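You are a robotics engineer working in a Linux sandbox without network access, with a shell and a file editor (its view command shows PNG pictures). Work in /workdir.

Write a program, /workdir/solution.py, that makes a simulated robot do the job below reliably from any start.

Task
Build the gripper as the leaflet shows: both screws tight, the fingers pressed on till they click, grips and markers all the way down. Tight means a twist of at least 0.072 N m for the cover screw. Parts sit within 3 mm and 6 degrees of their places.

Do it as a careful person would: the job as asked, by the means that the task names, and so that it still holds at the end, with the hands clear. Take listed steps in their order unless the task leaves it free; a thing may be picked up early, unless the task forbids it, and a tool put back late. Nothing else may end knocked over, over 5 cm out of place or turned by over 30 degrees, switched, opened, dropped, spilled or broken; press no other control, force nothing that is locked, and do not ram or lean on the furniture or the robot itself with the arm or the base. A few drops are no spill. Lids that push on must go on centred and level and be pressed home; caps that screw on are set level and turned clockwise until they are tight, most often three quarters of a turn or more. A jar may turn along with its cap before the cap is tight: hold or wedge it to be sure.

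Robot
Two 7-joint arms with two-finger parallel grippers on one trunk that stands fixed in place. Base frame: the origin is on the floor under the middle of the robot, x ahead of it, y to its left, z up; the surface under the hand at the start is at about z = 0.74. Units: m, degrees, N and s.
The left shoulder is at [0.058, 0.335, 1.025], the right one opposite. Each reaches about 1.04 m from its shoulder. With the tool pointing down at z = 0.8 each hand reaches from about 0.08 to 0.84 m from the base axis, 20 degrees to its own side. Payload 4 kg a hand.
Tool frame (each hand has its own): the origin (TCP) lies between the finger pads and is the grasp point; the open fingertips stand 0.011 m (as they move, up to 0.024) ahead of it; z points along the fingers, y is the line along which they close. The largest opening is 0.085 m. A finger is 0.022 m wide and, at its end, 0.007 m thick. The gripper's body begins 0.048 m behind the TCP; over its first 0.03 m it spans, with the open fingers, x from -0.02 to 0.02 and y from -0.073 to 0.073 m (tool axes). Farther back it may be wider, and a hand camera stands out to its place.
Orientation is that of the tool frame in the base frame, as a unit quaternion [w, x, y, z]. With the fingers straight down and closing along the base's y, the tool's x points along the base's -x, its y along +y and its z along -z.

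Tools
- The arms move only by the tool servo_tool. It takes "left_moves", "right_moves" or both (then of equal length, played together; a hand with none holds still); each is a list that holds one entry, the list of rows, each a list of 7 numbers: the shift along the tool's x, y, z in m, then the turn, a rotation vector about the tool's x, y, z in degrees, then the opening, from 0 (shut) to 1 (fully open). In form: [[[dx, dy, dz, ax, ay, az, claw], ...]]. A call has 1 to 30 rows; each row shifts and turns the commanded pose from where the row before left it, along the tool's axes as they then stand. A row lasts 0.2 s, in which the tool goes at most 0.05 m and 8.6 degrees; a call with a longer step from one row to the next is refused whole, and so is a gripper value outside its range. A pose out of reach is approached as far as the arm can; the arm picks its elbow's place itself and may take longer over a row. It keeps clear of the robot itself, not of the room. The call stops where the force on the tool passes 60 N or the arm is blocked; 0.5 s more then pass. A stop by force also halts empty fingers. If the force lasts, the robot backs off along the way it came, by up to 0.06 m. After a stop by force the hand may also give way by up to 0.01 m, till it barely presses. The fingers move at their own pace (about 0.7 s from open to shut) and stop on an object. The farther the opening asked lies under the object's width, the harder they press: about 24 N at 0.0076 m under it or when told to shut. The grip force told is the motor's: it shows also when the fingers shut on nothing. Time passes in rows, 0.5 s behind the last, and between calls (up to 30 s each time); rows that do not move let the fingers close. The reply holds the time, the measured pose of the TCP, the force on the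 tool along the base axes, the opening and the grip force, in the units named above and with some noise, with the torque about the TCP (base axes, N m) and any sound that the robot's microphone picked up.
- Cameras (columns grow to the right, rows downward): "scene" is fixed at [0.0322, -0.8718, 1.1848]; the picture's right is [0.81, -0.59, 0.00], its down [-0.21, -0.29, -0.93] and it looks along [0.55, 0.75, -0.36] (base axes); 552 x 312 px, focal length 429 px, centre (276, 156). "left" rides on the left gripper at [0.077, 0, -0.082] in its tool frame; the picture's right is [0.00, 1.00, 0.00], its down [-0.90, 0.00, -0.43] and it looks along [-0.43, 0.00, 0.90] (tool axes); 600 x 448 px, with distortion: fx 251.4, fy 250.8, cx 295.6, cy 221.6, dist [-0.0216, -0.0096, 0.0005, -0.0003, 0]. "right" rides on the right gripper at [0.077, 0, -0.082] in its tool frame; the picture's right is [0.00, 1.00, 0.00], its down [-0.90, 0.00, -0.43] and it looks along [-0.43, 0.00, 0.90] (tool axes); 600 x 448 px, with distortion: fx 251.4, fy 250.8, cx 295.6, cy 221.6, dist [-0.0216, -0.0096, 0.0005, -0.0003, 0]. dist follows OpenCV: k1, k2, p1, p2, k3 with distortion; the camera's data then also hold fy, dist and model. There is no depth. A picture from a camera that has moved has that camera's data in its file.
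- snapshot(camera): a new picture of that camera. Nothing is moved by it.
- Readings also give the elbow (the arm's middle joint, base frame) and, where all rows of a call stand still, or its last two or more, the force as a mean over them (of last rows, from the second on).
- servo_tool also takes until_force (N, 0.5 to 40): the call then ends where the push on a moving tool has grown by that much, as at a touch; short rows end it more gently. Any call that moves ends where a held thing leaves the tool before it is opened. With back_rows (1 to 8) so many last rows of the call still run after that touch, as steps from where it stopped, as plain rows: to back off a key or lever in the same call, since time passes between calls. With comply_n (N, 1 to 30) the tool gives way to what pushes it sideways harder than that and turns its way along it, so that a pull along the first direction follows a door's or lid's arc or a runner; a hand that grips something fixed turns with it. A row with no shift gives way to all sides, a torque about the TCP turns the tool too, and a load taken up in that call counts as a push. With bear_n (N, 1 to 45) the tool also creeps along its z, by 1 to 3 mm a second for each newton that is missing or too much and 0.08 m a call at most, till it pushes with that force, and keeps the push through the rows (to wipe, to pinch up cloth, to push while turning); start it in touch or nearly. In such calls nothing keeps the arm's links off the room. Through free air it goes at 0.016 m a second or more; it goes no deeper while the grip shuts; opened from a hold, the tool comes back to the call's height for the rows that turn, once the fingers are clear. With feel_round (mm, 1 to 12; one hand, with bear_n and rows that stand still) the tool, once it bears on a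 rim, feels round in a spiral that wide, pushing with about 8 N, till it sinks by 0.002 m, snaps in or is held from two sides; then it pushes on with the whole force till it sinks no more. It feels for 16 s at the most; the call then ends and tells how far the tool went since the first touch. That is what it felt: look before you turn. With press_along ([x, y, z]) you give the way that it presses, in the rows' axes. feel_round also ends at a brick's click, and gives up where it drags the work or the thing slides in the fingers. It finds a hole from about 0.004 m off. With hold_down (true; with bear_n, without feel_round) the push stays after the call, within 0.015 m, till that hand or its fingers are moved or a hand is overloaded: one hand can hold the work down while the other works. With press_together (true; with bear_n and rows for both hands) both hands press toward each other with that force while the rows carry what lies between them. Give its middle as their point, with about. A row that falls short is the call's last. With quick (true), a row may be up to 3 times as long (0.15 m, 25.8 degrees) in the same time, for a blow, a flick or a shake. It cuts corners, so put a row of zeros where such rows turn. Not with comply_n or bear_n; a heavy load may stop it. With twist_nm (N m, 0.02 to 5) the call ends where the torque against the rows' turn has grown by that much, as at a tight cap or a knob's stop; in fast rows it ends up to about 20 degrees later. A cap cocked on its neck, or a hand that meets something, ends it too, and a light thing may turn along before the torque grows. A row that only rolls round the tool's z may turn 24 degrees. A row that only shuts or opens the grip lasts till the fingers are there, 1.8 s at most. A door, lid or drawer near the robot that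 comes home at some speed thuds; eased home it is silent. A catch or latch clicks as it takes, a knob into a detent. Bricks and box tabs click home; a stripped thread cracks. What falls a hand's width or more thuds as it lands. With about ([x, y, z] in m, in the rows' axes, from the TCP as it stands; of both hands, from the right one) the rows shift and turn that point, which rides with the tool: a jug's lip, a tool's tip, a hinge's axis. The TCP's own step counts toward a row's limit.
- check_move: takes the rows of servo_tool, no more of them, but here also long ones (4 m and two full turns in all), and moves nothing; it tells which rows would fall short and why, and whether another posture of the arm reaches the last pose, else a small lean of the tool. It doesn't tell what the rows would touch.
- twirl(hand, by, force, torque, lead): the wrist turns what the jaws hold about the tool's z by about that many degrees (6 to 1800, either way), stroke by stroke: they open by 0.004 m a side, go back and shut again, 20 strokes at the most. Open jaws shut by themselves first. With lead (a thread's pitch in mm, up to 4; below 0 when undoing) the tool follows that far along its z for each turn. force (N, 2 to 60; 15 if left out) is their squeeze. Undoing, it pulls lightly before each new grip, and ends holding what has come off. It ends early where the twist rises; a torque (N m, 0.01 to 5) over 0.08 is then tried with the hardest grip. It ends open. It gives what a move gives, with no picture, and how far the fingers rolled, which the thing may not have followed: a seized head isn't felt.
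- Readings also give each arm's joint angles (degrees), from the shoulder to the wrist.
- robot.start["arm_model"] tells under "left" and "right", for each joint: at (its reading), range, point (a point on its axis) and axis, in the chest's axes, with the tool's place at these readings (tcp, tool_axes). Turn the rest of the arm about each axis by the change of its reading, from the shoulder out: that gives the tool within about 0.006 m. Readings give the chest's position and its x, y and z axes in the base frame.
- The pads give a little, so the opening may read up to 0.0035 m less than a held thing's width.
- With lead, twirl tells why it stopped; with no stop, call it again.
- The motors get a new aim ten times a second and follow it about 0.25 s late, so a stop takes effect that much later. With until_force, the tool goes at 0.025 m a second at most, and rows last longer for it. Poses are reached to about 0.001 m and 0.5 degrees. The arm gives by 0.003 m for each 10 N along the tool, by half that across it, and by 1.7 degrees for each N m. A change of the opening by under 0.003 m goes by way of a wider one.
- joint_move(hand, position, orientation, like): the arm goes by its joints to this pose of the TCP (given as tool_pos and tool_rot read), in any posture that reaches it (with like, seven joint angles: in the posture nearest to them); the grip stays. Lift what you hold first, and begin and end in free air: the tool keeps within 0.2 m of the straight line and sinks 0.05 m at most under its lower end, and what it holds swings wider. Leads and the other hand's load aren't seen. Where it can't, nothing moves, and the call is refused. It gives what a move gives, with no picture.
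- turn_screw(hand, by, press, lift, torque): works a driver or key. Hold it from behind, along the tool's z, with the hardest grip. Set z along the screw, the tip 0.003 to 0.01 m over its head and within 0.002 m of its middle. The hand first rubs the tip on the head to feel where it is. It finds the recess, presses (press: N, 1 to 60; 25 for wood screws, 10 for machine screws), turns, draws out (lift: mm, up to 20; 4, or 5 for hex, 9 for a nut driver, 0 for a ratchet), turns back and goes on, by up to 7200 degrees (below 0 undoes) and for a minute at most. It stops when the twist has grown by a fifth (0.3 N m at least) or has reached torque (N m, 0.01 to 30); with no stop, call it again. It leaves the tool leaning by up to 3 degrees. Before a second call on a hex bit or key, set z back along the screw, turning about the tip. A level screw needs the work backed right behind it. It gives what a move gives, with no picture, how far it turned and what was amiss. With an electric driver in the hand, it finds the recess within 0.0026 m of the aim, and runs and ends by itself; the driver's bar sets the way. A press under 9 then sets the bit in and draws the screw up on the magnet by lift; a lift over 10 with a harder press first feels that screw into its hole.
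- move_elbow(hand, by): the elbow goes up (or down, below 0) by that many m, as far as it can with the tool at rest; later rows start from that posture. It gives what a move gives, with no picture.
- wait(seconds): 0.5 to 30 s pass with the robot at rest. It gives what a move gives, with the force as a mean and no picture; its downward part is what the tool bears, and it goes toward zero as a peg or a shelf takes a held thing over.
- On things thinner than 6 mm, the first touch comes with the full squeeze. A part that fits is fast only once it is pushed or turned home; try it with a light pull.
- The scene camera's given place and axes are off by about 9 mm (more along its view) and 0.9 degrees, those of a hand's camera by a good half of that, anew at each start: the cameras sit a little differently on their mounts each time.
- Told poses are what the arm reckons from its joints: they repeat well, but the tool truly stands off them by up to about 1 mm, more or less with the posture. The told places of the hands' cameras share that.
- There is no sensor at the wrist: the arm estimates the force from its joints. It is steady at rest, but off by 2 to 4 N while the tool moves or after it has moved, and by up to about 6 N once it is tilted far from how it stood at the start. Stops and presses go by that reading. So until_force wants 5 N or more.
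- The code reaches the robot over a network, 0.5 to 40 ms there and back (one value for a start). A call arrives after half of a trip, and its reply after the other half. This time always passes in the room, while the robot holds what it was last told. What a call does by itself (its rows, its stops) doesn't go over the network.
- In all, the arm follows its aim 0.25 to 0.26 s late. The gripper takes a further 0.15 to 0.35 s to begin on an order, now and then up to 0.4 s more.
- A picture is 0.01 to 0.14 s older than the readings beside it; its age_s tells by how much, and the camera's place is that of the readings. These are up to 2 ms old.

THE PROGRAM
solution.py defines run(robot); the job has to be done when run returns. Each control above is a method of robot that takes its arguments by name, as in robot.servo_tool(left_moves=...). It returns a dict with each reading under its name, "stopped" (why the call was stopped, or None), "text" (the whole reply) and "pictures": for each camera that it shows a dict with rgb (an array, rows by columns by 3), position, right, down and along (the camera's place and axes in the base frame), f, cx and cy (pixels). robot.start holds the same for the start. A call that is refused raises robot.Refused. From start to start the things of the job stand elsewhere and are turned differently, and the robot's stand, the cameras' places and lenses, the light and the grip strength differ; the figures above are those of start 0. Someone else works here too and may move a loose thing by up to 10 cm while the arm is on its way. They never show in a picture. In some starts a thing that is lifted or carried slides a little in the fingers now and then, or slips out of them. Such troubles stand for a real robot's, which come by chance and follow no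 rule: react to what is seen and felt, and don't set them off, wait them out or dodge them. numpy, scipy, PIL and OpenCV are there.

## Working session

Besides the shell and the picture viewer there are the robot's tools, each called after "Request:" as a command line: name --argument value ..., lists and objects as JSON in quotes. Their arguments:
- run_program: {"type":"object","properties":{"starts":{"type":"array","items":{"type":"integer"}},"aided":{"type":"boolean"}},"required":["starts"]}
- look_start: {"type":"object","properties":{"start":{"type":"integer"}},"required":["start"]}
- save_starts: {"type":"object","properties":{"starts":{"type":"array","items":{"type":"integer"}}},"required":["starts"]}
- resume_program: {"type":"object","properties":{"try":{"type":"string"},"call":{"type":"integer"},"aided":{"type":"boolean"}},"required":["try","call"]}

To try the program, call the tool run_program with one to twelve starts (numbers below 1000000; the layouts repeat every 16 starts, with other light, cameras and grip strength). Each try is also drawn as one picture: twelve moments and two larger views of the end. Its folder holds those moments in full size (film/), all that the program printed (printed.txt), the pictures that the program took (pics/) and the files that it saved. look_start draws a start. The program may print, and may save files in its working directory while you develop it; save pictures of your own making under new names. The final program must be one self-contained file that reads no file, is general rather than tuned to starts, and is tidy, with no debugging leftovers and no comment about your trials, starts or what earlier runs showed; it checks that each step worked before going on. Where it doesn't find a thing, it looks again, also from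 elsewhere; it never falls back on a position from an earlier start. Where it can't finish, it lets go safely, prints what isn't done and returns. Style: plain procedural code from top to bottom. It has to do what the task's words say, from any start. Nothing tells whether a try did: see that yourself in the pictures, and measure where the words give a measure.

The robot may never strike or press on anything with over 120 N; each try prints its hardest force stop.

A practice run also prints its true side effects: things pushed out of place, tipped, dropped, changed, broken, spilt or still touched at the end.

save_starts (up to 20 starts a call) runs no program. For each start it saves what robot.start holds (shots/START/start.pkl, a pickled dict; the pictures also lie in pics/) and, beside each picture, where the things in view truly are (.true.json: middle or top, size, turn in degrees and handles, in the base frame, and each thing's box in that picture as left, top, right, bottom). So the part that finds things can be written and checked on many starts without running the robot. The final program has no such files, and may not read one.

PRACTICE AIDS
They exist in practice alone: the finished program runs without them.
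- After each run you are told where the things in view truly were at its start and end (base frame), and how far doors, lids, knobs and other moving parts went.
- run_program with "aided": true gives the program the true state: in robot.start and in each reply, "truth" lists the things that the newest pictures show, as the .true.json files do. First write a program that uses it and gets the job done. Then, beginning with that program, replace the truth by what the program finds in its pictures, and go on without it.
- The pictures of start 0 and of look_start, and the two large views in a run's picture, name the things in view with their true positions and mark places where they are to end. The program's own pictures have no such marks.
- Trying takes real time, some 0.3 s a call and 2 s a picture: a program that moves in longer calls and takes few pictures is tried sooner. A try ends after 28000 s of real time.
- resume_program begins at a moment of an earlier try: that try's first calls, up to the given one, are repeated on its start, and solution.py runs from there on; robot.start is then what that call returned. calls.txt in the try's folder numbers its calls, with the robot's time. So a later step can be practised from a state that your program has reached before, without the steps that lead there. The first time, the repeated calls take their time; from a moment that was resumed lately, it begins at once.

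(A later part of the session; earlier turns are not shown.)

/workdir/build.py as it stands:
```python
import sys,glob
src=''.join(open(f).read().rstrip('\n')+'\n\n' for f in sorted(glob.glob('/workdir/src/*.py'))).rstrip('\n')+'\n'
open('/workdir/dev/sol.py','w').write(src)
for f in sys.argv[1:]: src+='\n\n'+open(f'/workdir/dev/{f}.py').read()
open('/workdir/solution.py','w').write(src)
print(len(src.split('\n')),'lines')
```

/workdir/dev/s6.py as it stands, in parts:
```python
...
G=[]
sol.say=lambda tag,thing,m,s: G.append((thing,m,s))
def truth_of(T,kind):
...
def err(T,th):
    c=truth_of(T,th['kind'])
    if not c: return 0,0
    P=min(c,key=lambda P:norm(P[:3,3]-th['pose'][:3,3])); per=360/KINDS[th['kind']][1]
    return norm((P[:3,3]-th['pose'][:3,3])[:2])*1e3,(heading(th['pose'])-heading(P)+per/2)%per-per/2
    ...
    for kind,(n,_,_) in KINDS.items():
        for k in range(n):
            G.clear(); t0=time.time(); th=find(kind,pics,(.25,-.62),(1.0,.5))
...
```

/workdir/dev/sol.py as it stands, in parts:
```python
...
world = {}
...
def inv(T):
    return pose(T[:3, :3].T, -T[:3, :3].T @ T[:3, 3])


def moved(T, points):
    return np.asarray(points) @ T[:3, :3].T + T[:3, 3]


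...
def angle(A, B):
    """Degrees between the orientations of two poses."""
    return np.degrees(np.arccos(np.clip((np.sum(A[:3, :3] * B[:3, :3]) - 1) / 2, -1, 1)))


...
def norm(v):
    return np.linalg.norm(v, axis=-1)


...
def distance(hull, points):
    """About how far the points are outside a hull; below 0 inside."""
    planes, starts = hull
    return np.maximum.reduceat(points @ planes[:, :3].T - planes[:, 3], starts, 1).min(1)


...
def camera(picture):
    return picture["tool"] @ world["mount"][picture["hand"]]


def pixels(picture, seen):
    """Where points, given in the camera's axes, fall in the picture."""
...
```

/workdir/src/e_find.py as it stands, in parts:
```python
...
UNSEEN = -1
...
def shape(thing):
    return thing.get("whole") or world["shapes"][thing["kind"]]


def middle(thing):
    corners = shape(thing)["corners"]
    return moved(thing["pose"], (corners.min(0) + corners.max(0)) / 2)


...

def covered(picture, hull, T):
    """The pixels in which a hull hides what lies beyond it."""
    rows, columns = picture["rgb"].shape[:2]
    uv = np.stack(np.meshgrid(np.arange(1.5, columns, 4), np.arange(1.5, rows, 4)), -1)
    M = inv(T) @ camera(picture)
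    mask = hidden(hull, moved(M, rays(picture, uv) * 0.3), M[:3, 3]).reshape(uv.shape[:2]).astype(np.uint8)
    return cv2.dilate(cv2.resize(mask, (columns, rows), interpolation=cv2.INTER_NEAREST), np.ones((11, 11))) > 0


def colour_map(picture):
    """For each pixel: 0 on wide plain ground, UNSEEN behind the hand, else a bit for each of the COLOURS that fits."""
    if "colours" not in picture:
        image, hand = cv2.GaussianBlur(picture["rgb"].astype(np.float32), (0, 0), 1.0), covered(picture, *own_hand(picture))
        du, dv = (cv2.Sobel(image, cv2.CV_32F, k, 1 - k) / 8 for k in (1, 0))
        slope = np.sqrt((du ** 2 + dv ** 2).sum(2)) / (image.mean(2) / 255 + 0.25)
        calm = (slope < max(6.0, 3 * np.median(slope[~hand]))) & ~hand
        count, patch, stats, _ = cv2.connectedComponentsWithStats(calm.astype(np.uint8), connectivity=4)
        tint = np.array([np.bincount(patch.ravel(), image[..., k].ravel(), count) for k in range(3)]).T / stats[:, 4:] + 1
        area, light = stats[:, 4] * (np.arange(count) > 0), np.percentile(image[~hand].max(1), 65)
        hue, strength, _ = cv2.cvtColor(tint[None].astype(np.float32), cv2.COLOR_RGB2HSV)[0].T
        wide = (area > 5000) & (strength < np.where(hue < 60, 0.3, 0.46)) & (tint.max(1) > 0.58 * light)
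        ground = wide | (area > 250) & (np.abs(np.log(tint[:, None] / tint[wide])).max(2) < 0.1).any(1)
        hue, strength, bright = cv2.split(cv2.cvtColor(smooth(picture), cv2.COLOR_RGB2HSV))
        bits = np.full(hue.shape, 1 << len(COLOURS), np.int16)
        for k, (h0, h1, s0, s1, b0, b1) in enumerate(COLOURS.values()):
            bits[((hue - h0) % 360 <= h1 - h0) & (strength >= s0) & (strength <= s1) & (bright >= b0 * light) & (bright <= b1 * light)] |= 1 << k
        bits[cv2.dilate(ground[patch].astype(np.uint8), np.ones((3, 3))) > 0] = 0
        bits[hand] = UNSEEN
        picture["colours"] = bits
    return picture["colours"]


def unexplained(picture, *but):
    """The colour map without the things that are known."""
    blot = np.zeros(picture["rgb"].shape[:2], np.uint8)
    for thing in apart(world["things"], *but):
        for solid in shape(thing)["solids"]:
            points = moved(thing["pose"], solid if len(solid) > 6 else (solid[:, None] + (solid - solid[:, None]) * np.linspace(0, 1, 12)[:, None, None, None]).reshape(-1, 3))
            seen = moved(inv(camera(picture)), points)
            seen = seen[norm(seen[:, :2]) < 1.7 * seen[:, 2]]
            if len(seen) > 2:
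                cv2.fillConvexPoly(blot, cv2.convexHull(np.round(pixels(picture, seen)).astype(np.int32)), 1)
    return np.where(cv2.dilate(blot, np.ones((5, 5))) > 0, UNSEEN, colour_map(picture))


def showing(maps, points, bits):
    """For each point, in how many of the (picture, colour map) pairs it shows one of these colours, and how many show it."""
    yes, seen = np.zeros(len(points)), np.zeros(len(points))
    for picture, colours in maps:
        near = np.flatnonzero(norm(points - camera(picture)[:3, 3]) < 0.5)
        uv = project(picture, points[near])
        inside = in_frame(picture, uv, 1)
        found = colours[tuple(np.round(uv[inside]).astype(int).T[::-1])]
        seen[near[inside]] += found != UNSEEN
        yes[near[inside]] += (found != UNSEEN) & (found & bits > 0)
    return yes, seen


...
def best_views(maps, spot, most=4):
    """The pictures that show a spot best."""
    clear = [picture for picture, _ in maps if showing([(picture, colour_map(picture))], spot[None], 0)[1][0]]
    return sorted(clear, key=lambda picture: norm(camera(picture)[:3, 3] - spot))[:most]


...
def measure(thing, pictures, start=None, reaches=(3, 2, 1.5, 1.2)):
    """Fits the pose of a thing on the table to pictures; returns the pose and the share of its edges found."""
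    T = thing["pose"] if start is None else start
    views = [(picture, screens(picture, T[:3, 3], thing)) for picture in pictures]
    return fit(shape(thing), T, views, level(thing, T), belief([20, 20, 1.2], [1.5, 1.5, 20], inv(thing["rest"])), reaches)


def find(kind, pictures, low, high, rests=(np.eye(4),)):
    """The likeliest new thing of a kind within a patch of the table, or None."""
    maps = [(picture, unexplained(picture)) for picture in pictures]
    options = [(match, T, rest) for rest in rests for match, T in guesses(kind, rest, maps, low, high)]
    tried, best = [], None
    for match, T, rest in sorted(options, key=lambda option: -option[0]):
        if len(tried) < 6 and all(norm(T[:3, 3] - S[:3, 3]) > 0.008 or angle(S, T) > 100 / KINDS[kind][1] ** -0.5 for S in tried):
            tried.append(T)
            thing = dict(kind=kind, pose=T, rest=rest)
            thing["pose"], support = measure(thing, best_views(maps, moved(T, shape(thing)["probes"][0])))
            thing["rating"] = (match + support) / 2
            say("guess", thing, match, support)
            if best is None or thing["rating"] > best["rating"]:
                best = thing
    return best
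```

View /workdir/v/a.png

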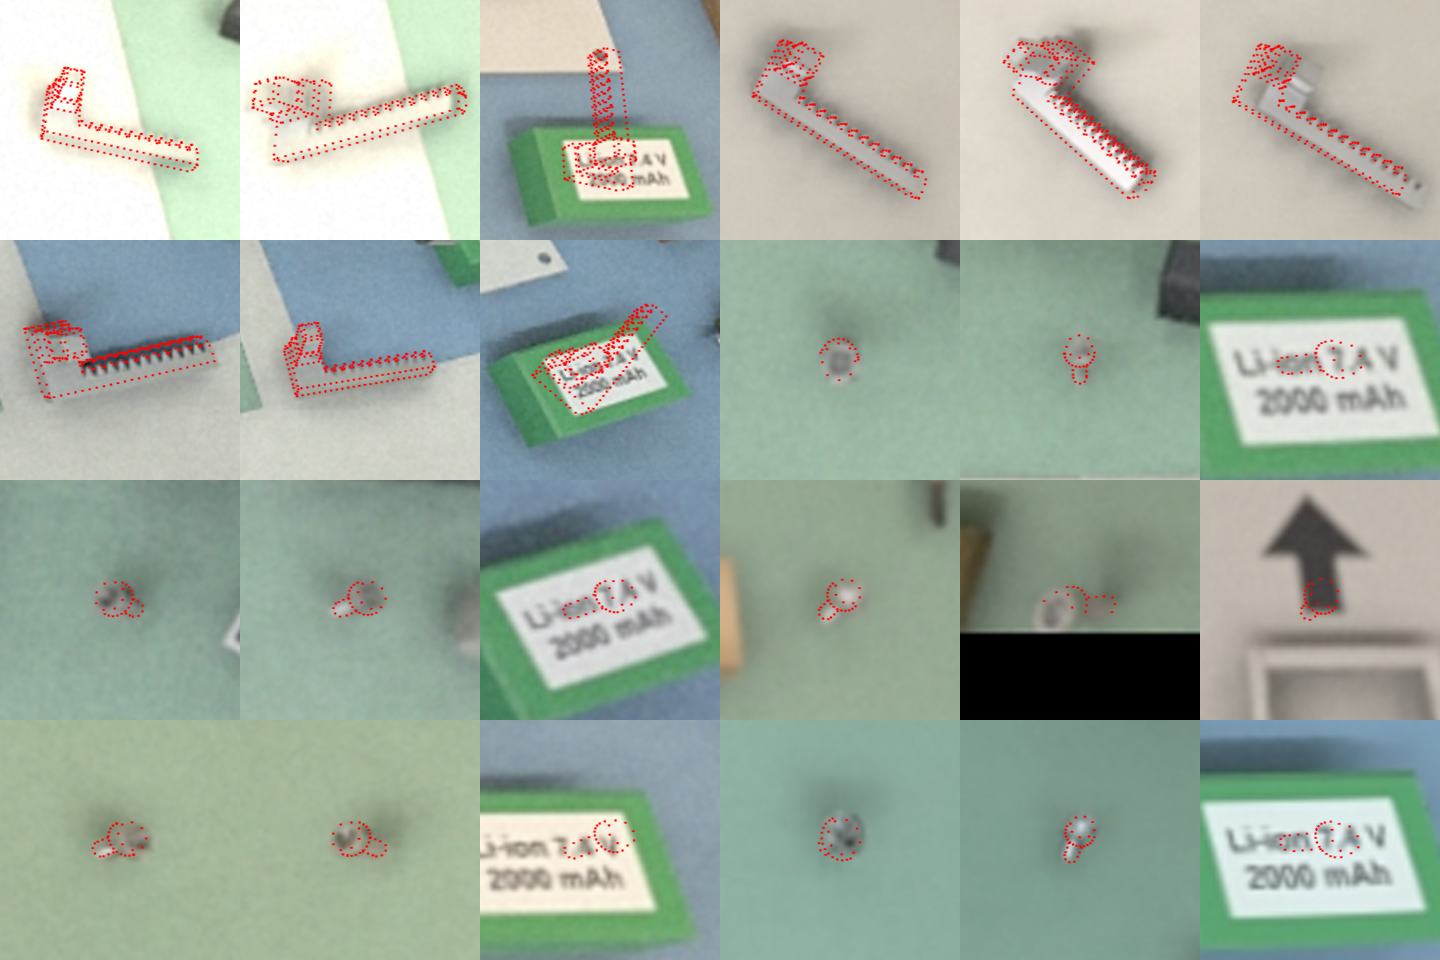

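```bash
cd /workdir && python - <<'E'
p='src/e_find.py'; s=open(p).read()
s=s.replace('''        calm = (slope < max(6.0, 3 * np.median(slope[~hand]))) & ~hand
        count, patch, stats, _ = cv2.connectedComponentsWithStats(calm.astype(np.uint8), connectivity=4)
''','''        calm = ((slope < max(5.0, 2.8 * np.median(slope[~hand]))) & ~hand).astype(np.uint8)
        count, patch, stats, _ = cv2.connectedComponentsWithStats(cv2.morphologyEx(calm, cv2.MORPH_OPEN, dot(5)), connectivity=4)
''')
s=s.replace('''        bits[cv2.dilate(ground[patch].astype(np.uint8), np.ones((3, 3))) > 0] = 0
''','''        bits[ground[patch]] = 0
''')
a=s.index('def unexplained'); b=s.index('def showing')
s=s[:a]+'''def silhouette(picture, things):
    blot = np.zeros(picture["rgb"].shape[:2], np.uint8)
    for thing in things:
        view = inv(camera(picture)) @ thing["pose"]
        for solid in shape(thing)["solids"]:
            if np.ptp(solid, axis=0).max() > 0.15:
                solid = np.linspace(solid[:, None], solid, 12).reshape(-1, 3)
            seen = moved(view, solid)
            seen = seen[norm(seen[:, :2]) < 1.7 * seen[:, 2]]
            if len(seen) > 2:
                cv2.fillConvexPoly(blot, cv2.convexHull(np.round(pixels(picture, seen)).astype(np.int32)), 1)
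    return blot


def unexplained(picture):
    """The colour map without the things that are known."""
    return np.where(cv2.dilate(silhouette(picture, world["things"]), dot(3)) > 0, UNSEEN, colour_map(picture))


def standing_free(thing, maps):
    """The share of plain ground in a band round a thing."""
    band = [0]
    for picture, colours in maps:
        blot, size = silhouette(picture, [thing]), int(picture["f"] * 0.01 / norm(camera(picture)[:3, 3] - middle(thing))) + 3
        band += list(colours[(cv2.dilate(blot, dot(size + 4)) > cv2.dilate(blot, dot(size))) & (colours != UNSEEN)] == 0)
    return np.mean(band)


'''+s[b:]
s=s.replace('''def covered(''','''def dot(radius):
    return cv2.getStructuringElement(cv2.MORPH_ELLIPSE, (2 * radius + 1, 2 * radius + 1))


def covered(''').replace("np.ones((11, 11))) > 0","dot(5)) > 0")
s=s.replace('''            thing["pose"], support = measure(thing, best_views(maps, moved(T, shape(thing)["probes"][0])))
            thing["rating"] = (match + support) / 2
''','''            views = best_views(maps, moved(T, shape(thing)["probes"][0]))
            thing["pose"], support = measure(thing, views)
            free = 1 if kind == "leaflet" else standing_free(thing, [pair for pair in maps if any(pair[0] is one for one in views)])
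            thing["rating"] = (match + support) / 2 * min(1, 0.4 + free)
''')
s=s.replace('''def find(kind, pictures, low, high, rests=(np.eye(4),)):
    """The likeliest new thing of a kind within a patch of the table, or None."""''','''def find(kind, pictures, low, high, rests=(np.eye(4),)):
    """New things of a kind within a patch of the table, the likeliest first."""''')
a=s.index('    tried, best = [], None')
s=s[:a]+'''    options = [(match * min(1, 0.4 + free(T)), T, rest) for match, T, rest in options] if False else options
    tried, found = [], []
    for match, T, rest in sorted(options, key=lambda option: -option[0]):
        near = [S for S in tried if norm(T[:3, 3] - S[:3, 3]) < 0.03]
        if len(tried) < 14 and len(near) < 4 and all(norm(T[:3, 3] - S[:3, 3]) > 0.004 or angle(S, T) > 25 for S in near):
            tried.append(T)
            thing = dict(kind=kind, pose=T, rest=rest)
            views = best_views(maps, moved(T, shape(thing)["probes"][0]))
            thing["pose"], support = measure(thing, views)
            free = 1 if kind == "leaflet" else standing_free(thing, [pair for pair in maps if any(pair[0] is one for one in views)])
            thing["rating"] = (match + support) / 2 * min(1, 0.4 + free)
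            say("guess", thing, match, support, free)
            found.append(thing)
    distinct = []
    for thing in sorted(found, key=lambda thing: -thing["rating"]):
        if all(distance(shape(one)["hull"], moved(inv(one["pose"]) @ thing["pose"], shape(thing)["probes"])).min() > 0.004 for one in distinct):
            distinct.append(thing)
    return distinct
'''
s=s.replace("    options = [(match * min(1, 0.4 + free(T)), T, rest) for match, T, rest in options] if False else options\n","")
open(p,'w').write(s)
p='dev/s6.py'; s=open(p).read()
s=s.replace("sol.say=lambda tag,thing,m,s: G.append((thing,m,s))","sol.say=lambda tag,*a: G.append(a)")
a=s.index("        for k in range(n):")
s=s[:a]+'''        G.clear(); t0=time.time(); F=find(kind,pics,(.25,-.62),(1.0,.5)); world['things']+=F[:n]
        d=lambda th:'%.2f'%th['rating']+('!%.0f,%.0f'%err(T,th) if err(T,th)[0]>(10 if kind in('leaflet','screwdriver') else 4) or (abs(err(T,th)[1])>9 and kind not in('screw','pinion')) else '')
        out.append(kind[:6]+' '+' '.join(map(d,F[:n]))+'/%.2f'%(F[n]['rating'] if len(F)>n else 0))
    print(s,'%.0fs'%(time.time()-t00),'|'.join(out),flush=True)
    pickle.dump(world['things'],open(f'found{s}.pkl','wb'))
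'''
open(p,'w').write(s)
E
python build.py; cd dev; export OMP_NUM_THREADS=1 OPENBLAS_NUM_THREADS=1; (python s6.py 2 3 4 5 6 7 > o1.txt 2>&1 &) ; timeout 570 python s6.py 8 9 10 14 15 1 > o2.txt 2>&1; sleep 10; cat o1.txt o2.txt
```

```text
867 lines
2 97s leafle 0.60/0.11|housin 0.72/0.00|cover 0.82/0.00|screwd 0.46/0.25|block 0.75/0.00|servo 0.73/0.14|finger 0.66 0.65/0.00|pinion 0.57/0.00|grip 0.74 0.72/0.25|rack 0.58 0.52/0.32|marker 0.70 0.66/0.34|screw 0.48 0.45/0.35
3 97s leafle 0.63/0.11|housin 0.65/0.00|cover 0.82/0.00|screwd 0.51/0.25|block 0.73/0.00|servo 0.64/0.14|finger 0.60 0.57/0.00|pinion 0.48/0.00|grip 0.61 0.61/0.24|rack 0.55 0.46/0.36|marker 0.71 0.70/0.35|screw 0.57 0.53/0.39
4 89s leafle 0.58/0.00|housin 0.72/0.00|cover 0.83/0.00|screwd 0.45/0.27|block 0.64/0.00|servo 0.62/0.08|finger 0.65 0.58/0.20|pinion 0.49/0.14|grip 0.78 0.72/0.17|rack 0.61 0.59/0.28|marker 0.62 0.61/0.25|screw 0.49 0.34/0.32
5 120s leafle 0.74/0.09|housin 0.69/0.11|cover 0.73/0.00|screwd 0.53/0.00|block 0.77/0.00|servo 0.73/0.00|finger 0.58 0.54/0.00|pinion 0.45/0.00|grip 0.66 0.60/0.29|rack 0.57 0.48/0.33|marker 0.68 0.67/0.30|screw 0.65 0.54/0.40
6 96s leafle 0.57/0.00|housin 0.67/0.10|cover 0.73/0.00|screwd 0.39/0.22|block 0.70/0.00|servo 0.64/0.00|finger 0.57 0.52/0.00|pinion 0.49/0.00|grip 0.61 0.57/0.25|rack 0.44 0.43/0.34|marker 0.59 0.54/0.30|screw 0.48 0.41/0.33
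8 94s leafle 0.62/0.00|housin 0.67/0.00|cover 0.77/0.00|screwd 0.56/0.00|block 0.75/0.00|servo 0.73/0.00|finger 0.60 0.49/0.00|pinion 0.47/0.00|grip 0.65 0.58/0.20|rack 0.51 0.36/0.33|marker 0.70 0.68/0.33|screw 0.58 0.44/0.44
9 88s leafle 0.57/0.00|housin 0.60/0.00|cover 0.81/0.00|screwd 0.52/0.00|block 0.70/0.00|servo 0.68/0.00|finger 0.63 0.61/0.00|pinion 0.46/0.13|grip 0.76 0.63/0.24|rack 0.51 0.50/0.32|marker 0.68 0.61/0.32|screw 0.52 0.51/0.31
10 67s leafle 0.50/0.00|housin 0.51/0.00|cover 0.62/0.00|screwd 0.49/0.24|block 0.67/0.00|servo 0.62/0.00|finger 0.55 0.40/0.00|pinion 0.46/0.00|grip 0.62 0.53/0.26|rack 0.59 0.49/0.28|marker 0.68 0.55/0.35|screw 0.50 0.49/0.39
14 86s leafle 0.62/0.00|housin 0.69/0.00|cover 0.79/0.00|screwd 0.57/0.25|block 0.74/0.00|servo 0.64/0.00|finger 0.61 0.60/0.00|pinion 0.62/0.00|grip 0.72 0.72/0.32|rack 0.63 0.55/0.34|marker 0.72 0.64!1,10/0.36|screw 0.58 0.57/0.33
15 120s leafle 0.61/0.12|housin 0.63/0.14|cover 0.76/0.00|screwd 0.46/0.00|block 0.65/0.00|servo 0.62/0.13|finger 0.57 0.55/0.00|pinion 0.48/0.00|grip 0.64 0.57/0.29|rack 0.48 0.46/0.35|marker 0.63 0.61/0.30|screw 0.46 0.44/0.34
1 102s leafle 0.66/0.38|housin 0.64/0.12|cover 0.81/0.00|screwd 0.45/0.16|block 0.71/0.00|servo 0.71/0.00|finger 0.68 0.64/0.00|pinion 0.51/0.00|grip 0.71 0.67/0.22|rack 0.59 0.45/0.36|marker 0.66 0.61/0.32|screw 0.60 0.55/0.35
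```

```bash
cd /workdir && ls -la . src dev | head -120 && wc -l src/*.py dev/*.py
```

```text
.:
total 88
drwxr-xr-x  9 agent agent  4096 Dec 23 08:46 .
drwxr-xr-x 22 root  root   4096 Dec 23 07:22 ..
-rw-r--r--  1 agent agent   324 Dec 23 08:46 build.py
drwxr-xr-x  3 agent agent  4096 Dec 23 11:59 dev
drwxr-xr-x  2 agent agent  4096 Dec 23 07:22 pics
drwxr-xr-x 34 agent agent  4096 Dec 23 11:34 runs
drwxr-xr-x 18 agent agent  4096 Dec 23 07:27 shots
-rw-r--r--  1 agent agent 41593 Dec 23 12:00 solution.py
drwxr-xr-x  3 agent agent  4096 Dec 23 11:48 src
drwxr-xr-x  3 agent agent  4096 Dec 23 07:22 start0
drwxr-xr-x  2 agent agent  4096 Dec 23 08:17 v

dev:
total 1006840
drwxr-xr-x 3 agent agent      4096 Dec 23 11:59 .
drwxr-xr-x 9 agent agent      4096 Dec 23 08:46 ..
drwxr-xr-x 2 agent agent      4096 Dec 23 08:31 __pycache__
-rw-r--r-- 1 agent agent      2039 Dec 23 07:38 base.py
-rw-r--r-- 1 agent agent       457 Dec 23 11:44 cal0.pkl
-rw-r--r-- 1 agent agent       457 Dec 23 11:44 cal1.pkl
-rw-r--r-- 1 agent agent      2780 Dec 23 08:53 cal1.py
-rw-r--r-- 1 agent agent       457 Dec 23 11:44 cal10.pkl
-rw-r--r-- 1 agent agent       457 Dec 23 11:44 cal11.pkl
-rw-r--r-- 1 agent agent       457 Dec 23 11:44 cal12.pkl
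-rw-r--r-- 1 agent agent       457 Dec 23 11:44 cal13.pkl
-rw-r--r-- 1 agent agent       457 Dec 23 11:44 cal14.pkl
-rw-r--r-- 1 agent agent       457 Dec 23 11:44 cal15.pkl
-rw-r--r-- 1 agent agent       457 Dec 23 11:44 cal2.pkl
-rw-r--r-- 1 agent agent      2592 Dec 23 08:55 cal2.py
-rw-r--r-- 1 agent agent       457 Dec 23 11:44 cal3.pkl
-rw-r--r-- 1 agent agent       544 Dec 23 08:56 cal3.py
-rw-r--r-- 1 agent agent       457 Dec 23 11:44 cal4.pkl
-rw-r--r-- 1 agent agent       457 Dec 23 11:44 cal5.pkl
-rw-r--r-- 1 agent agent       457 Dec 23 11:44 cal6.pkl
-rw-r--r-- 1 agent agent       457 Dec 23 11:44 cal7.pkl
-rw-r--r-- 1 agent agent       457 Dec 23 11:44 cal8.pkl
-rw-r--r-- 1 agent agent       457 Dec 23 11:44 cal9.pkl
-rw-r--r-- 1 agent agent      1860 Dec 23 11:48 dbg.py
-rw-r--r-- 1 agent agent      8253 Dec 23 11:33 f_handle_old.py
-rw-r--r-- 1 agent agent      3711 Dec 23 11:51 found0.pkl
-rw-r--r-- 1 agent agent      3711 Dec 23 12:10 found1.pkl
-rw-r--r-- 1 agent agent      3711 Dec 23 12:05 found10.pkl
-rw-r--r-- 1 agent agent      3711 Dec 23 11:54 found11.pkl
-rw-r--r-- 1 agent agent      3711 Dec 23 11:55 found12.pkl
-rw-r--r-- 1 agent agent      3711 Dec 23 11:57 found13.pkl
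-rw-r--r-- 1 agent agent      3711 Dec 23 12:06 found14.pkl
-rw-r--r-- 1 agent agent      3711 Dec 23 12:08 found15.pkl
-rw-r--r-- 1 agent agent      3711 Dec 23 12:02 found2.pkl
-rw-r--r-- 1 agent agent      3711 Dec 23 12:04 found3.pkl
-rw-r--r-- 1 agent agent      3711 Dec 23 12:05 found4.pkl
-rw-r--r-- 1 agent agent      3711 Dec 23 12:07 found5.pkl
-rw-r--r-- 1 agent agent      3711 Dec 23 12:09 found6.pkl
-rw-r--r-- 1 agent agent      3711 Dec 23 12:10 found7.pkl
-rw-r--r-- 1 agent agent      3711 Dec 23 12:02 found8.pkl
-rw-r--r-- 1 agent agent      3711 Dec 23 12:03 found9.pkl
-rw-r--r-- 1 agent agent      1003 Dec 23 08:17 geo.py
-rw-r--r-- 1 agent agent      3106 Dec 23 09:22 h_base.py
-rw-r--r-- 1 agent agent      2930 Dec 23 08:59 h_proto.py
-rw-r--r-- 1 agent agent       756 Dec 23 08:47 h_survey.py
-rw-r--r-- 1 agent agent       798 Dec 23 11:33 h_x1.py
-rw-r--r-- 1 agent agent       920 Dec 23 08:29 k1.py
-rw-r--r-- 1 agent agent       680 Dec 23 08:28 kin.py
-rw-r--r-- 1 agent agent      3938 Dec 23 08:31 lib0.py
-rw-r--r-- 1 agent agent 134506882 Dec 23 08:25 m1.pkl
-rw-r--r-- 1 agent agent       539 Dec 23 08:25 m1.py
-rw-r--r-- 1 agent agent 190515358 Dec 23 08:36 m2.pkl
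-rw-r--r-- 1 agent agent      1024 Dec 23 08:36 m2.py
-rw-r--r-- 1 agent agent 352808186 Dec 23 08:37 m3.pkl
-rw-r--r-- 1 agent agent      1562 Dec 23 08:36 m3.py
-rw-r--r-- 1 agent agent 352800858 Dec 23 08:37 m4.pkl
-rw-r--r-- 1 agent agent      1372 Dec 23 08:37 m4.py
-rw-r--r-- 1 agent agent       800 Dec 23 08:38 m5.py
-rw-r--r-- 1 agent agent      5835 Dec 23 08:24 meas.py
-rw-r--r-- 1 agent agent      1363 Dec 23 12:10 o1.txt
-rw-r--r-- 1 agent agent      1372 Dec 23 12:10 o2.txt
-rw-r--r-- 1 agent agent      5445 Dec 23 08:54 ref.pkl
-rw-r--r-- 1 agent agent       376 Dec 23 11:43 s1.py
-rw-r--r-- 1 agent agent      1766 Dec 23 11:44 s2.py
-rw-r--r-- 1 agent agent      2716 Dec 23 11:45 s3.py
-rw-r--r-- 1 agent agent      1587 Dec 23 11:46 s4.py
-rw-r--r-- 1 agent agent      1563 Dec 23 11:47 s5.py
-rw-r--r-- 1 agent agent      1363 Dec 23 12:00 s6.py
-rw-r--r-- 1 agent agent       705 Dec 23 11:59 s7.py
-rw-r--r-- 1 agent agent      3573 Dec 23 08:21 shapes0.py
-rw-r--r-- 1 agent agent       456 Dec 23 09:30 showp.py
-rw-r--r-- 1 agent agent     41593 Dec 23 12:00 sol.py
-rw-r--r-- 1 agent agent       245 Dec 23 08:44 truth.py
-rw-r--r-- 1 agent agent       976 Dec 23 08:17 v1.py
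-rw-r--r-- 1 agent agent       478 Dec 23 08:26 v2.py
-rw-r--r-- 1 agent agent      5026 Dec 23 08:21 vis.py

src:
total 60
drwxr-xr-x 3 agent agent  4096 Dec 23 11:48 .
drwxr-xr-x 9 agent agent  4096 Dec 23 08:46 ..
drwxr-xr-x 2 agent agent  4096 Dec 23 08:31 __pycache__
-rw-r--r-- 1 agent agent  2085 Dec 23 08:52 a_geom.py
-rw-r--r-- 1 agent agent  7827 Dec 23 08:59 b_motion.py
-rw-r--r-- 1 agent agent 11340 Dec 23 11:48 c_shapes.py
-rw-r--r-- 1 agent agent  9241 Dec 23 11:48 d_vision.py
-rw-r--r-- 1 agent agent 11097 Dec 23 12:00 e_find.py
    88 src/a_geom.py
   185 src/b_motion.py
   204 src/c_shapes.py
   186 src/d_vision.py
   200 src/e_find.py
    41 dev/base.py
    38 dev/cal1.py
    30 dev/cal2.py
     9 dev/cal3.py
    28 dev/dbg.py
   178 dev/f_handle_old.py
    21 dev/geo.py
    46 dev/h_base.py
    40 dev/h_proto.py
    12 dev/h_survey.py
    12 dev/h_x1.py
    18 dev/k1.py
    12 dev/kin.py
    65 dev/lib0.py
    13 dev/m1.py
    20 dev/m2.py
    28 dev/m3.py
    19 dev/m4.py
    14 dev/m5.py
    87 dev/meas.py
     7 dev/s1.py
    34 dev/s2.py
    47 dev/s3.py
    25 dev/s4.py
    21 dev/s5.py
    22 dev/s6.py
    10 dev/s7.py
    57 dev/shapes0.py
     9 dev/showp.py
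   866 dev/sol.py
     6 dev/truth.py
    21 dev/v1.py
     5 dev/v2.py
    95 dev/vis.py
  2819 total
```

```bash
cd /workdir && cat src/a_geom.py src/b_motion.py
```

```text
"""Builds the data gripper of the leaflet, guided by the two hand cameras."""
import cv2
import numpy as np
from scipy.spatial.transform import Rotation

MM = 0.001
HANDS = ("left", "right")
FULL_WIDTH = 0.0853
TOOTH = 4.712 * MM
UP = np.array([0.0, 0.0, 1.0])
world = {}


class Trouble(Exception):
    """A step did not work; the caller may try it again."""


# ---------------------------------------------------------------- poses

def pose(rot=None, at=(0, 0, 0)):
    T = np.eye(4)
    T[:3, :3] = np.eye(3) if rot is None else rot
    T[:3, 3] = at
    return T


def shift(x=0.0, y=0.0, z=0.0):
    return pose(None, (x, y, z))


def turn(axis, degrees):
    return twist(np.r_[0, 0, 0, np.eye(3)["xyz".index(axis)] * np.radians(degrees)])


def twist(d):
    return pose(cv2.Rodrigues(np.asarray(d[3:], float))[0], d[:3])


def untwist(T):
    return np.r_[T[:3, 3], Rotation.from_matrix(T[:3, :3]).as_rotvec()]


def inv(T):
    return pose(T[:3, :3].T, -T[:3, :3].T @ T[:3, 3])


def moved(T, points):
    return np.asarray(points) @ T[:3, :3].T + T[:3, 3]


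def squared(axes):
    """The rotation matrix nearest to three rounded axes."""
    return Rotation.from_matrix(np.array(axes).T).as_matrix()


def told_camera(picture):
    return pose(squared([picture["right"], picture["down"], picture["along"]]), picture["position"])


def angle(A, B):
    """Degrees between the orientations of two poses."""
    return np.degrees(np.arccos(np.clip((np.sum(A[:3, :3] * B[:3, :3]) - 1) / 2, -1, 1)))


def lean(A, B=np.eye(4)):
    """Degrees between the z axes of two poses."""
    return np.degrees(np.arccos(np.clip(A[:3, 2] @ B[:3, 2], -1, 1)))


def heading(T):
    return np.degrees(np.arctan2(T[1, 0], T[0, 0]))


def norm(v):
    return np.linalg.norm(v, axis=-1)


def unit(v):
    return v / (norm(v)[..., None] + 1e-12)


DOWN = turn("y", 180)


def tool_down(at, yaw=0.0, tilt=0.0):
    """Fingers down at a point. At yaw 0 the camera is on the robot's side; tilt points the fingers away from it."""
    return shift(*at) @ turn("z", yaw) @ turn("y", -tilt) @ DOWN


# ---------------------------------------------------------------- the arms

def setup(robot):
    start = robot.start
    chest = pose(np.array(start["chest axes"]).T, start["chest position"])
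    world.update(robot=robot, reading=start, arm={}, aim={}, claw={}, told_mount={}, mount={}, held={},
                 shapes=make_shapes(), things=[], built=[], table=0.739)
    for hand in HANDS:
        told = start["arm_model"][hand]
        tcp = chest @ pose(squared(told["tool_axes"]), told["tcp"])
        world["arm"][hand] = dict(at=np.array(told["at"]), range=np.array(told["range"]), tcp=tcp,
                                  point=moved(chest, told["point"]), axis=unit(told["axis"] @ chest[:3, :3].T))
        world["told_mount"][hand] = world["mount"][hand] = inv(tcp) @ told_camera(start["pictures"][hand])
        world["aim"][hand], world["claw"][hand], world["held"][hand] = tool(hand), 1.0, None


def act(control, **args):
    world["reading"] = getattr(world["robot"], control)(**args)
    return world["reading"]


def tool(hand):
    w, x, y, z = world["reading"][hand + "_tool_rot"]
    return pose(Rotation.from_quat([x, y, z, w]).as_matrix(), world["reading"][hand + "_tool_pos"])


def joints(hand):
    return np.array(world["reading"][hand + "_joint angles"], float)


def width(hand):
    return world["reading"][hand + "_gripper_width"]


def shoulder(hand):
    return world["arm"][hand]["point"][1]


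def other(hand):
    return HANDS[1 - HANDS.index(hand)]


def forward(hand, q):
    """The tool's pose at these joint angles, and the joints' axes and points."""
    arm, T, axes, points = world["arm"][hand], np.eye(4), [], []
    for point, axis, change in zip(arm["point"], arm["axis"], np.radians(q - arm["at"])):
        axes.append(T[:3, :3] @ axis)
        points.append(T[:3, :3] @ point + T[:3, 3])
        rot = cv2.Rodrigues(axis * change)[0]
        T = T @ pose(rot, point - rot @ point)
    return T @ arm["tcp"], np.array(axes), np.array(points)


def follow(hand, q, path):
    """Predicts the joint angles at the end of a path, and rates how awkward it is (inf: out of reach)."""
    low, high = world["arm"][hand]["range"].T
    awkward = 0.0
    for goal in path + path[-1:]:
        T, axes, points = forward(hand, q)
        jacobian = np.r_[np.cross(axes, T[:3, 3] - points).T, axes.T]
        error = np.r_[goal[:3, 3] - T[:3, 3], cv2.Rodrigues(goal[:3, :3] @ T[:3, :3].T)[0].ravel()]
        for _ in range(2):
            step = np.degrees(jacobian.T @ np.linalg.solve(jacobian @ jacobian.T + 1e-4 * np.eye(6), error))
            free = (q + step > low) & (q + step < high)
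            if free.all():
                break
            jacobian = jacobian * free
        q = np.clip(q + step, low, high)
        if norm(error[:3]) > 0.08 or q[3] < 14 or abs(q[2]) > 100:
            return q, np.inf
        margin = min((q - low).min(), (high - q).min())
        awkward = max(awkward, max(0, 12 - margin) / 6 + max(0, 35 - q[3]) / 8 + max(0, abs(q[2]) - 55) / 20)
    return q, awkward if norm(error[:3]) < 0.003 and norm(error[3:]) < 0.02 else np.inf


def between(A, B, step=0.04, degrees=8.0):
    d = untwist(inv(A) @ B)
    n = int(max(1, np.ceil(norm(d[:3]) / step), np.ceil(np.degrees(norm(d[3:])) / degrees)))
    return [A @ twist(d * k / n) for k in range(1, n + 1)]


def swing(A, B, extra):
    """A straight way from A to B that turns about the vertical, by extra degrees more than it has to."""
    rot = B[:3, :3] @ A[:3, :3].T
    spin = np.degrees(np.arctan2(rot[1, 0] - rot[0, 1], rot[0, 0] + rot[1, 1]))
    rest = untwist(inv(A) @ turn("z", -spin) @ B) * [0, 0, 0, 1, 1, 1]
    spin += extra
    n = int(max(1, np.ceil(norm(B[:3, 3] - A[:3, 3]) / 0.045), np.ceil((abs(spin) + np.degrees(norm(rest))) / 8.4)))
    return [pose((turn("z", spin * k / n) @ A @ twist(rest * k / n))[:3, :3], A[:3, 3] + (B[:3, 3] - A[:3, 3]) * k / n)
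            for k in range(1, n + 1)]


def play(hand, path, opening=None, still=0, **options):
    """Sends a hand along a list of poses. Returns why it stopped short, or None."""
    if opening is not None:
        world["claw"][hand] = float(np.clip(opening / FULL_WIDTH, 0, 1))
    poses = [world["aim"][hand]] + path
    rows = [untwist(inv(A) @ B) * [1, 1, 1, *[180 / np.pi] * 3] for A, B in zip(poses, path)] + [np.zeros(6)] * still
    rows = [[*map(float, row), world["claw"][hand]] for row in rows]
    for k in range(0, len(rows), 30):
        reply = act("servo_tool", **{hand + "_moves": [rows[k:k + 30]]}, **options)
        why = reply["stopped"] or ("out of reach" if "out of reach" in reply["text"] else None)
        if why or "bear_n" in options:
            world["aim"][hand] = tool(hand)
            return why
    world["aim"][hand] = poses[-1]
    return None


def trust_reading(hand, share, turning=True):
    """Moves the remembered aim by a share of the way to where the tool is read to be."""
    off = untwist(inv(world["aim"][hand]) @ tool(hand))
    if norm(off[:3]) > 2 * MM or np.degrees(norm(off[3:])) > 1:
        share, turning = 1.0, True
    world["aim"][hand] = world["aim"][hand] @ twist(off * share * np.repeat([1, turning], 3))


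def move(hand, goal, opening=None, step=0.04, **options):
    return play(hand, between(world["aim"][hand], goal, step), opening, **options)


def settle(hand, goal, within=0.25 * MM):
    """Goes to a pose nearby and corrects what the joints' friction leaves of the way."""
    why = move(hand, goal, step=0.015, still=1)
    for _ in range(5):
        if why or norm(tool(hand)[:3, 3] - goal[:3, 3]) < within:
            break
        trust_reading(hand, 0.6, turning=False)
        why = move(hand, goal, still=1)
    return why


def raised(T, z):
    return shift(z=max(0.0, z - T[2, 3])) @ T


def route(hand, start, q, goal, z):
    """The handiest way up to a height, across, and down to a goal: its cost, poses and last joint angles."""
    A, B = raised(start, z), raised(goal, z)
    rise = between(start, A) if A[2, 3] > start[2, 3] + MM else []
    sink = between(B, goal) if B[2, 3] > goal[2, 3] + MM else []
    best = np.inf, None, q
    for extra in (0, 360, -360):
        path = rise + swing(A, B, extra) + sink
        if len(path) / 40 < best[0] and len(path) < len(rise + sink) + 52:
            end, awkward = follow(hand, q, path)
            best = min(best, (awkward + len(path) / 40, path, end), key=lambda option: option[0])
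    return best


def travel(hand, goal, z, opening=None):
    if abs(joints(hand)[2]) > 50 and abs(joints(hand)[6]) < 130:
        act("move_elbow", hand=hand, by=0.08)
        world["aim"][hand] = tool(hand)
    path = route(hand, world["aim"][hand], joints(hand), goal, z)[1]
    if path is None:
        raise Trouble("the arm cannot get there")
    why = play(hand, path, opening, still=1)
    if why:
        raise Trouble("the arm was stopped on its way: " + why)
    trust_reading(hand, 0.5)


def bearing(hand, at):
    """The direction from a shoulder to a point, in degrees."""
    return np.degrees(np.arctan2(at[1] - shoulder(hand)[1], at[0] - shoulder(hand)[0]))


def handiest(hand, goals, z):
    """Of several (cost, pose) options, the pose that is cheapest together with the way to it."""
    best = np.inf, None
    for cost, goal in sorted(goals, key=lambda option: option[0]):
        if cost < best[0]:
            cost += route(hand, world["aim"][hand], joints(hand), goal, z)[0]
            best = min(best, (cost, goal), key=lambda option: option[0])
    if best[1] is None:
        raise Trouble("the arm cannot get there")
    return best[1]


def park(hand):
    at = shoulder(hand) * [0, 1.25, 0] + [0.34, 0, 1.03]
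    if norm(tool(hand)[:3, 3] - at) > 0.02:
        travel(hand, handiest(hand, [(0, tool_down(at, yaw)) for yaw in range(0, 360, 45)], 1.0), 1.0)
```

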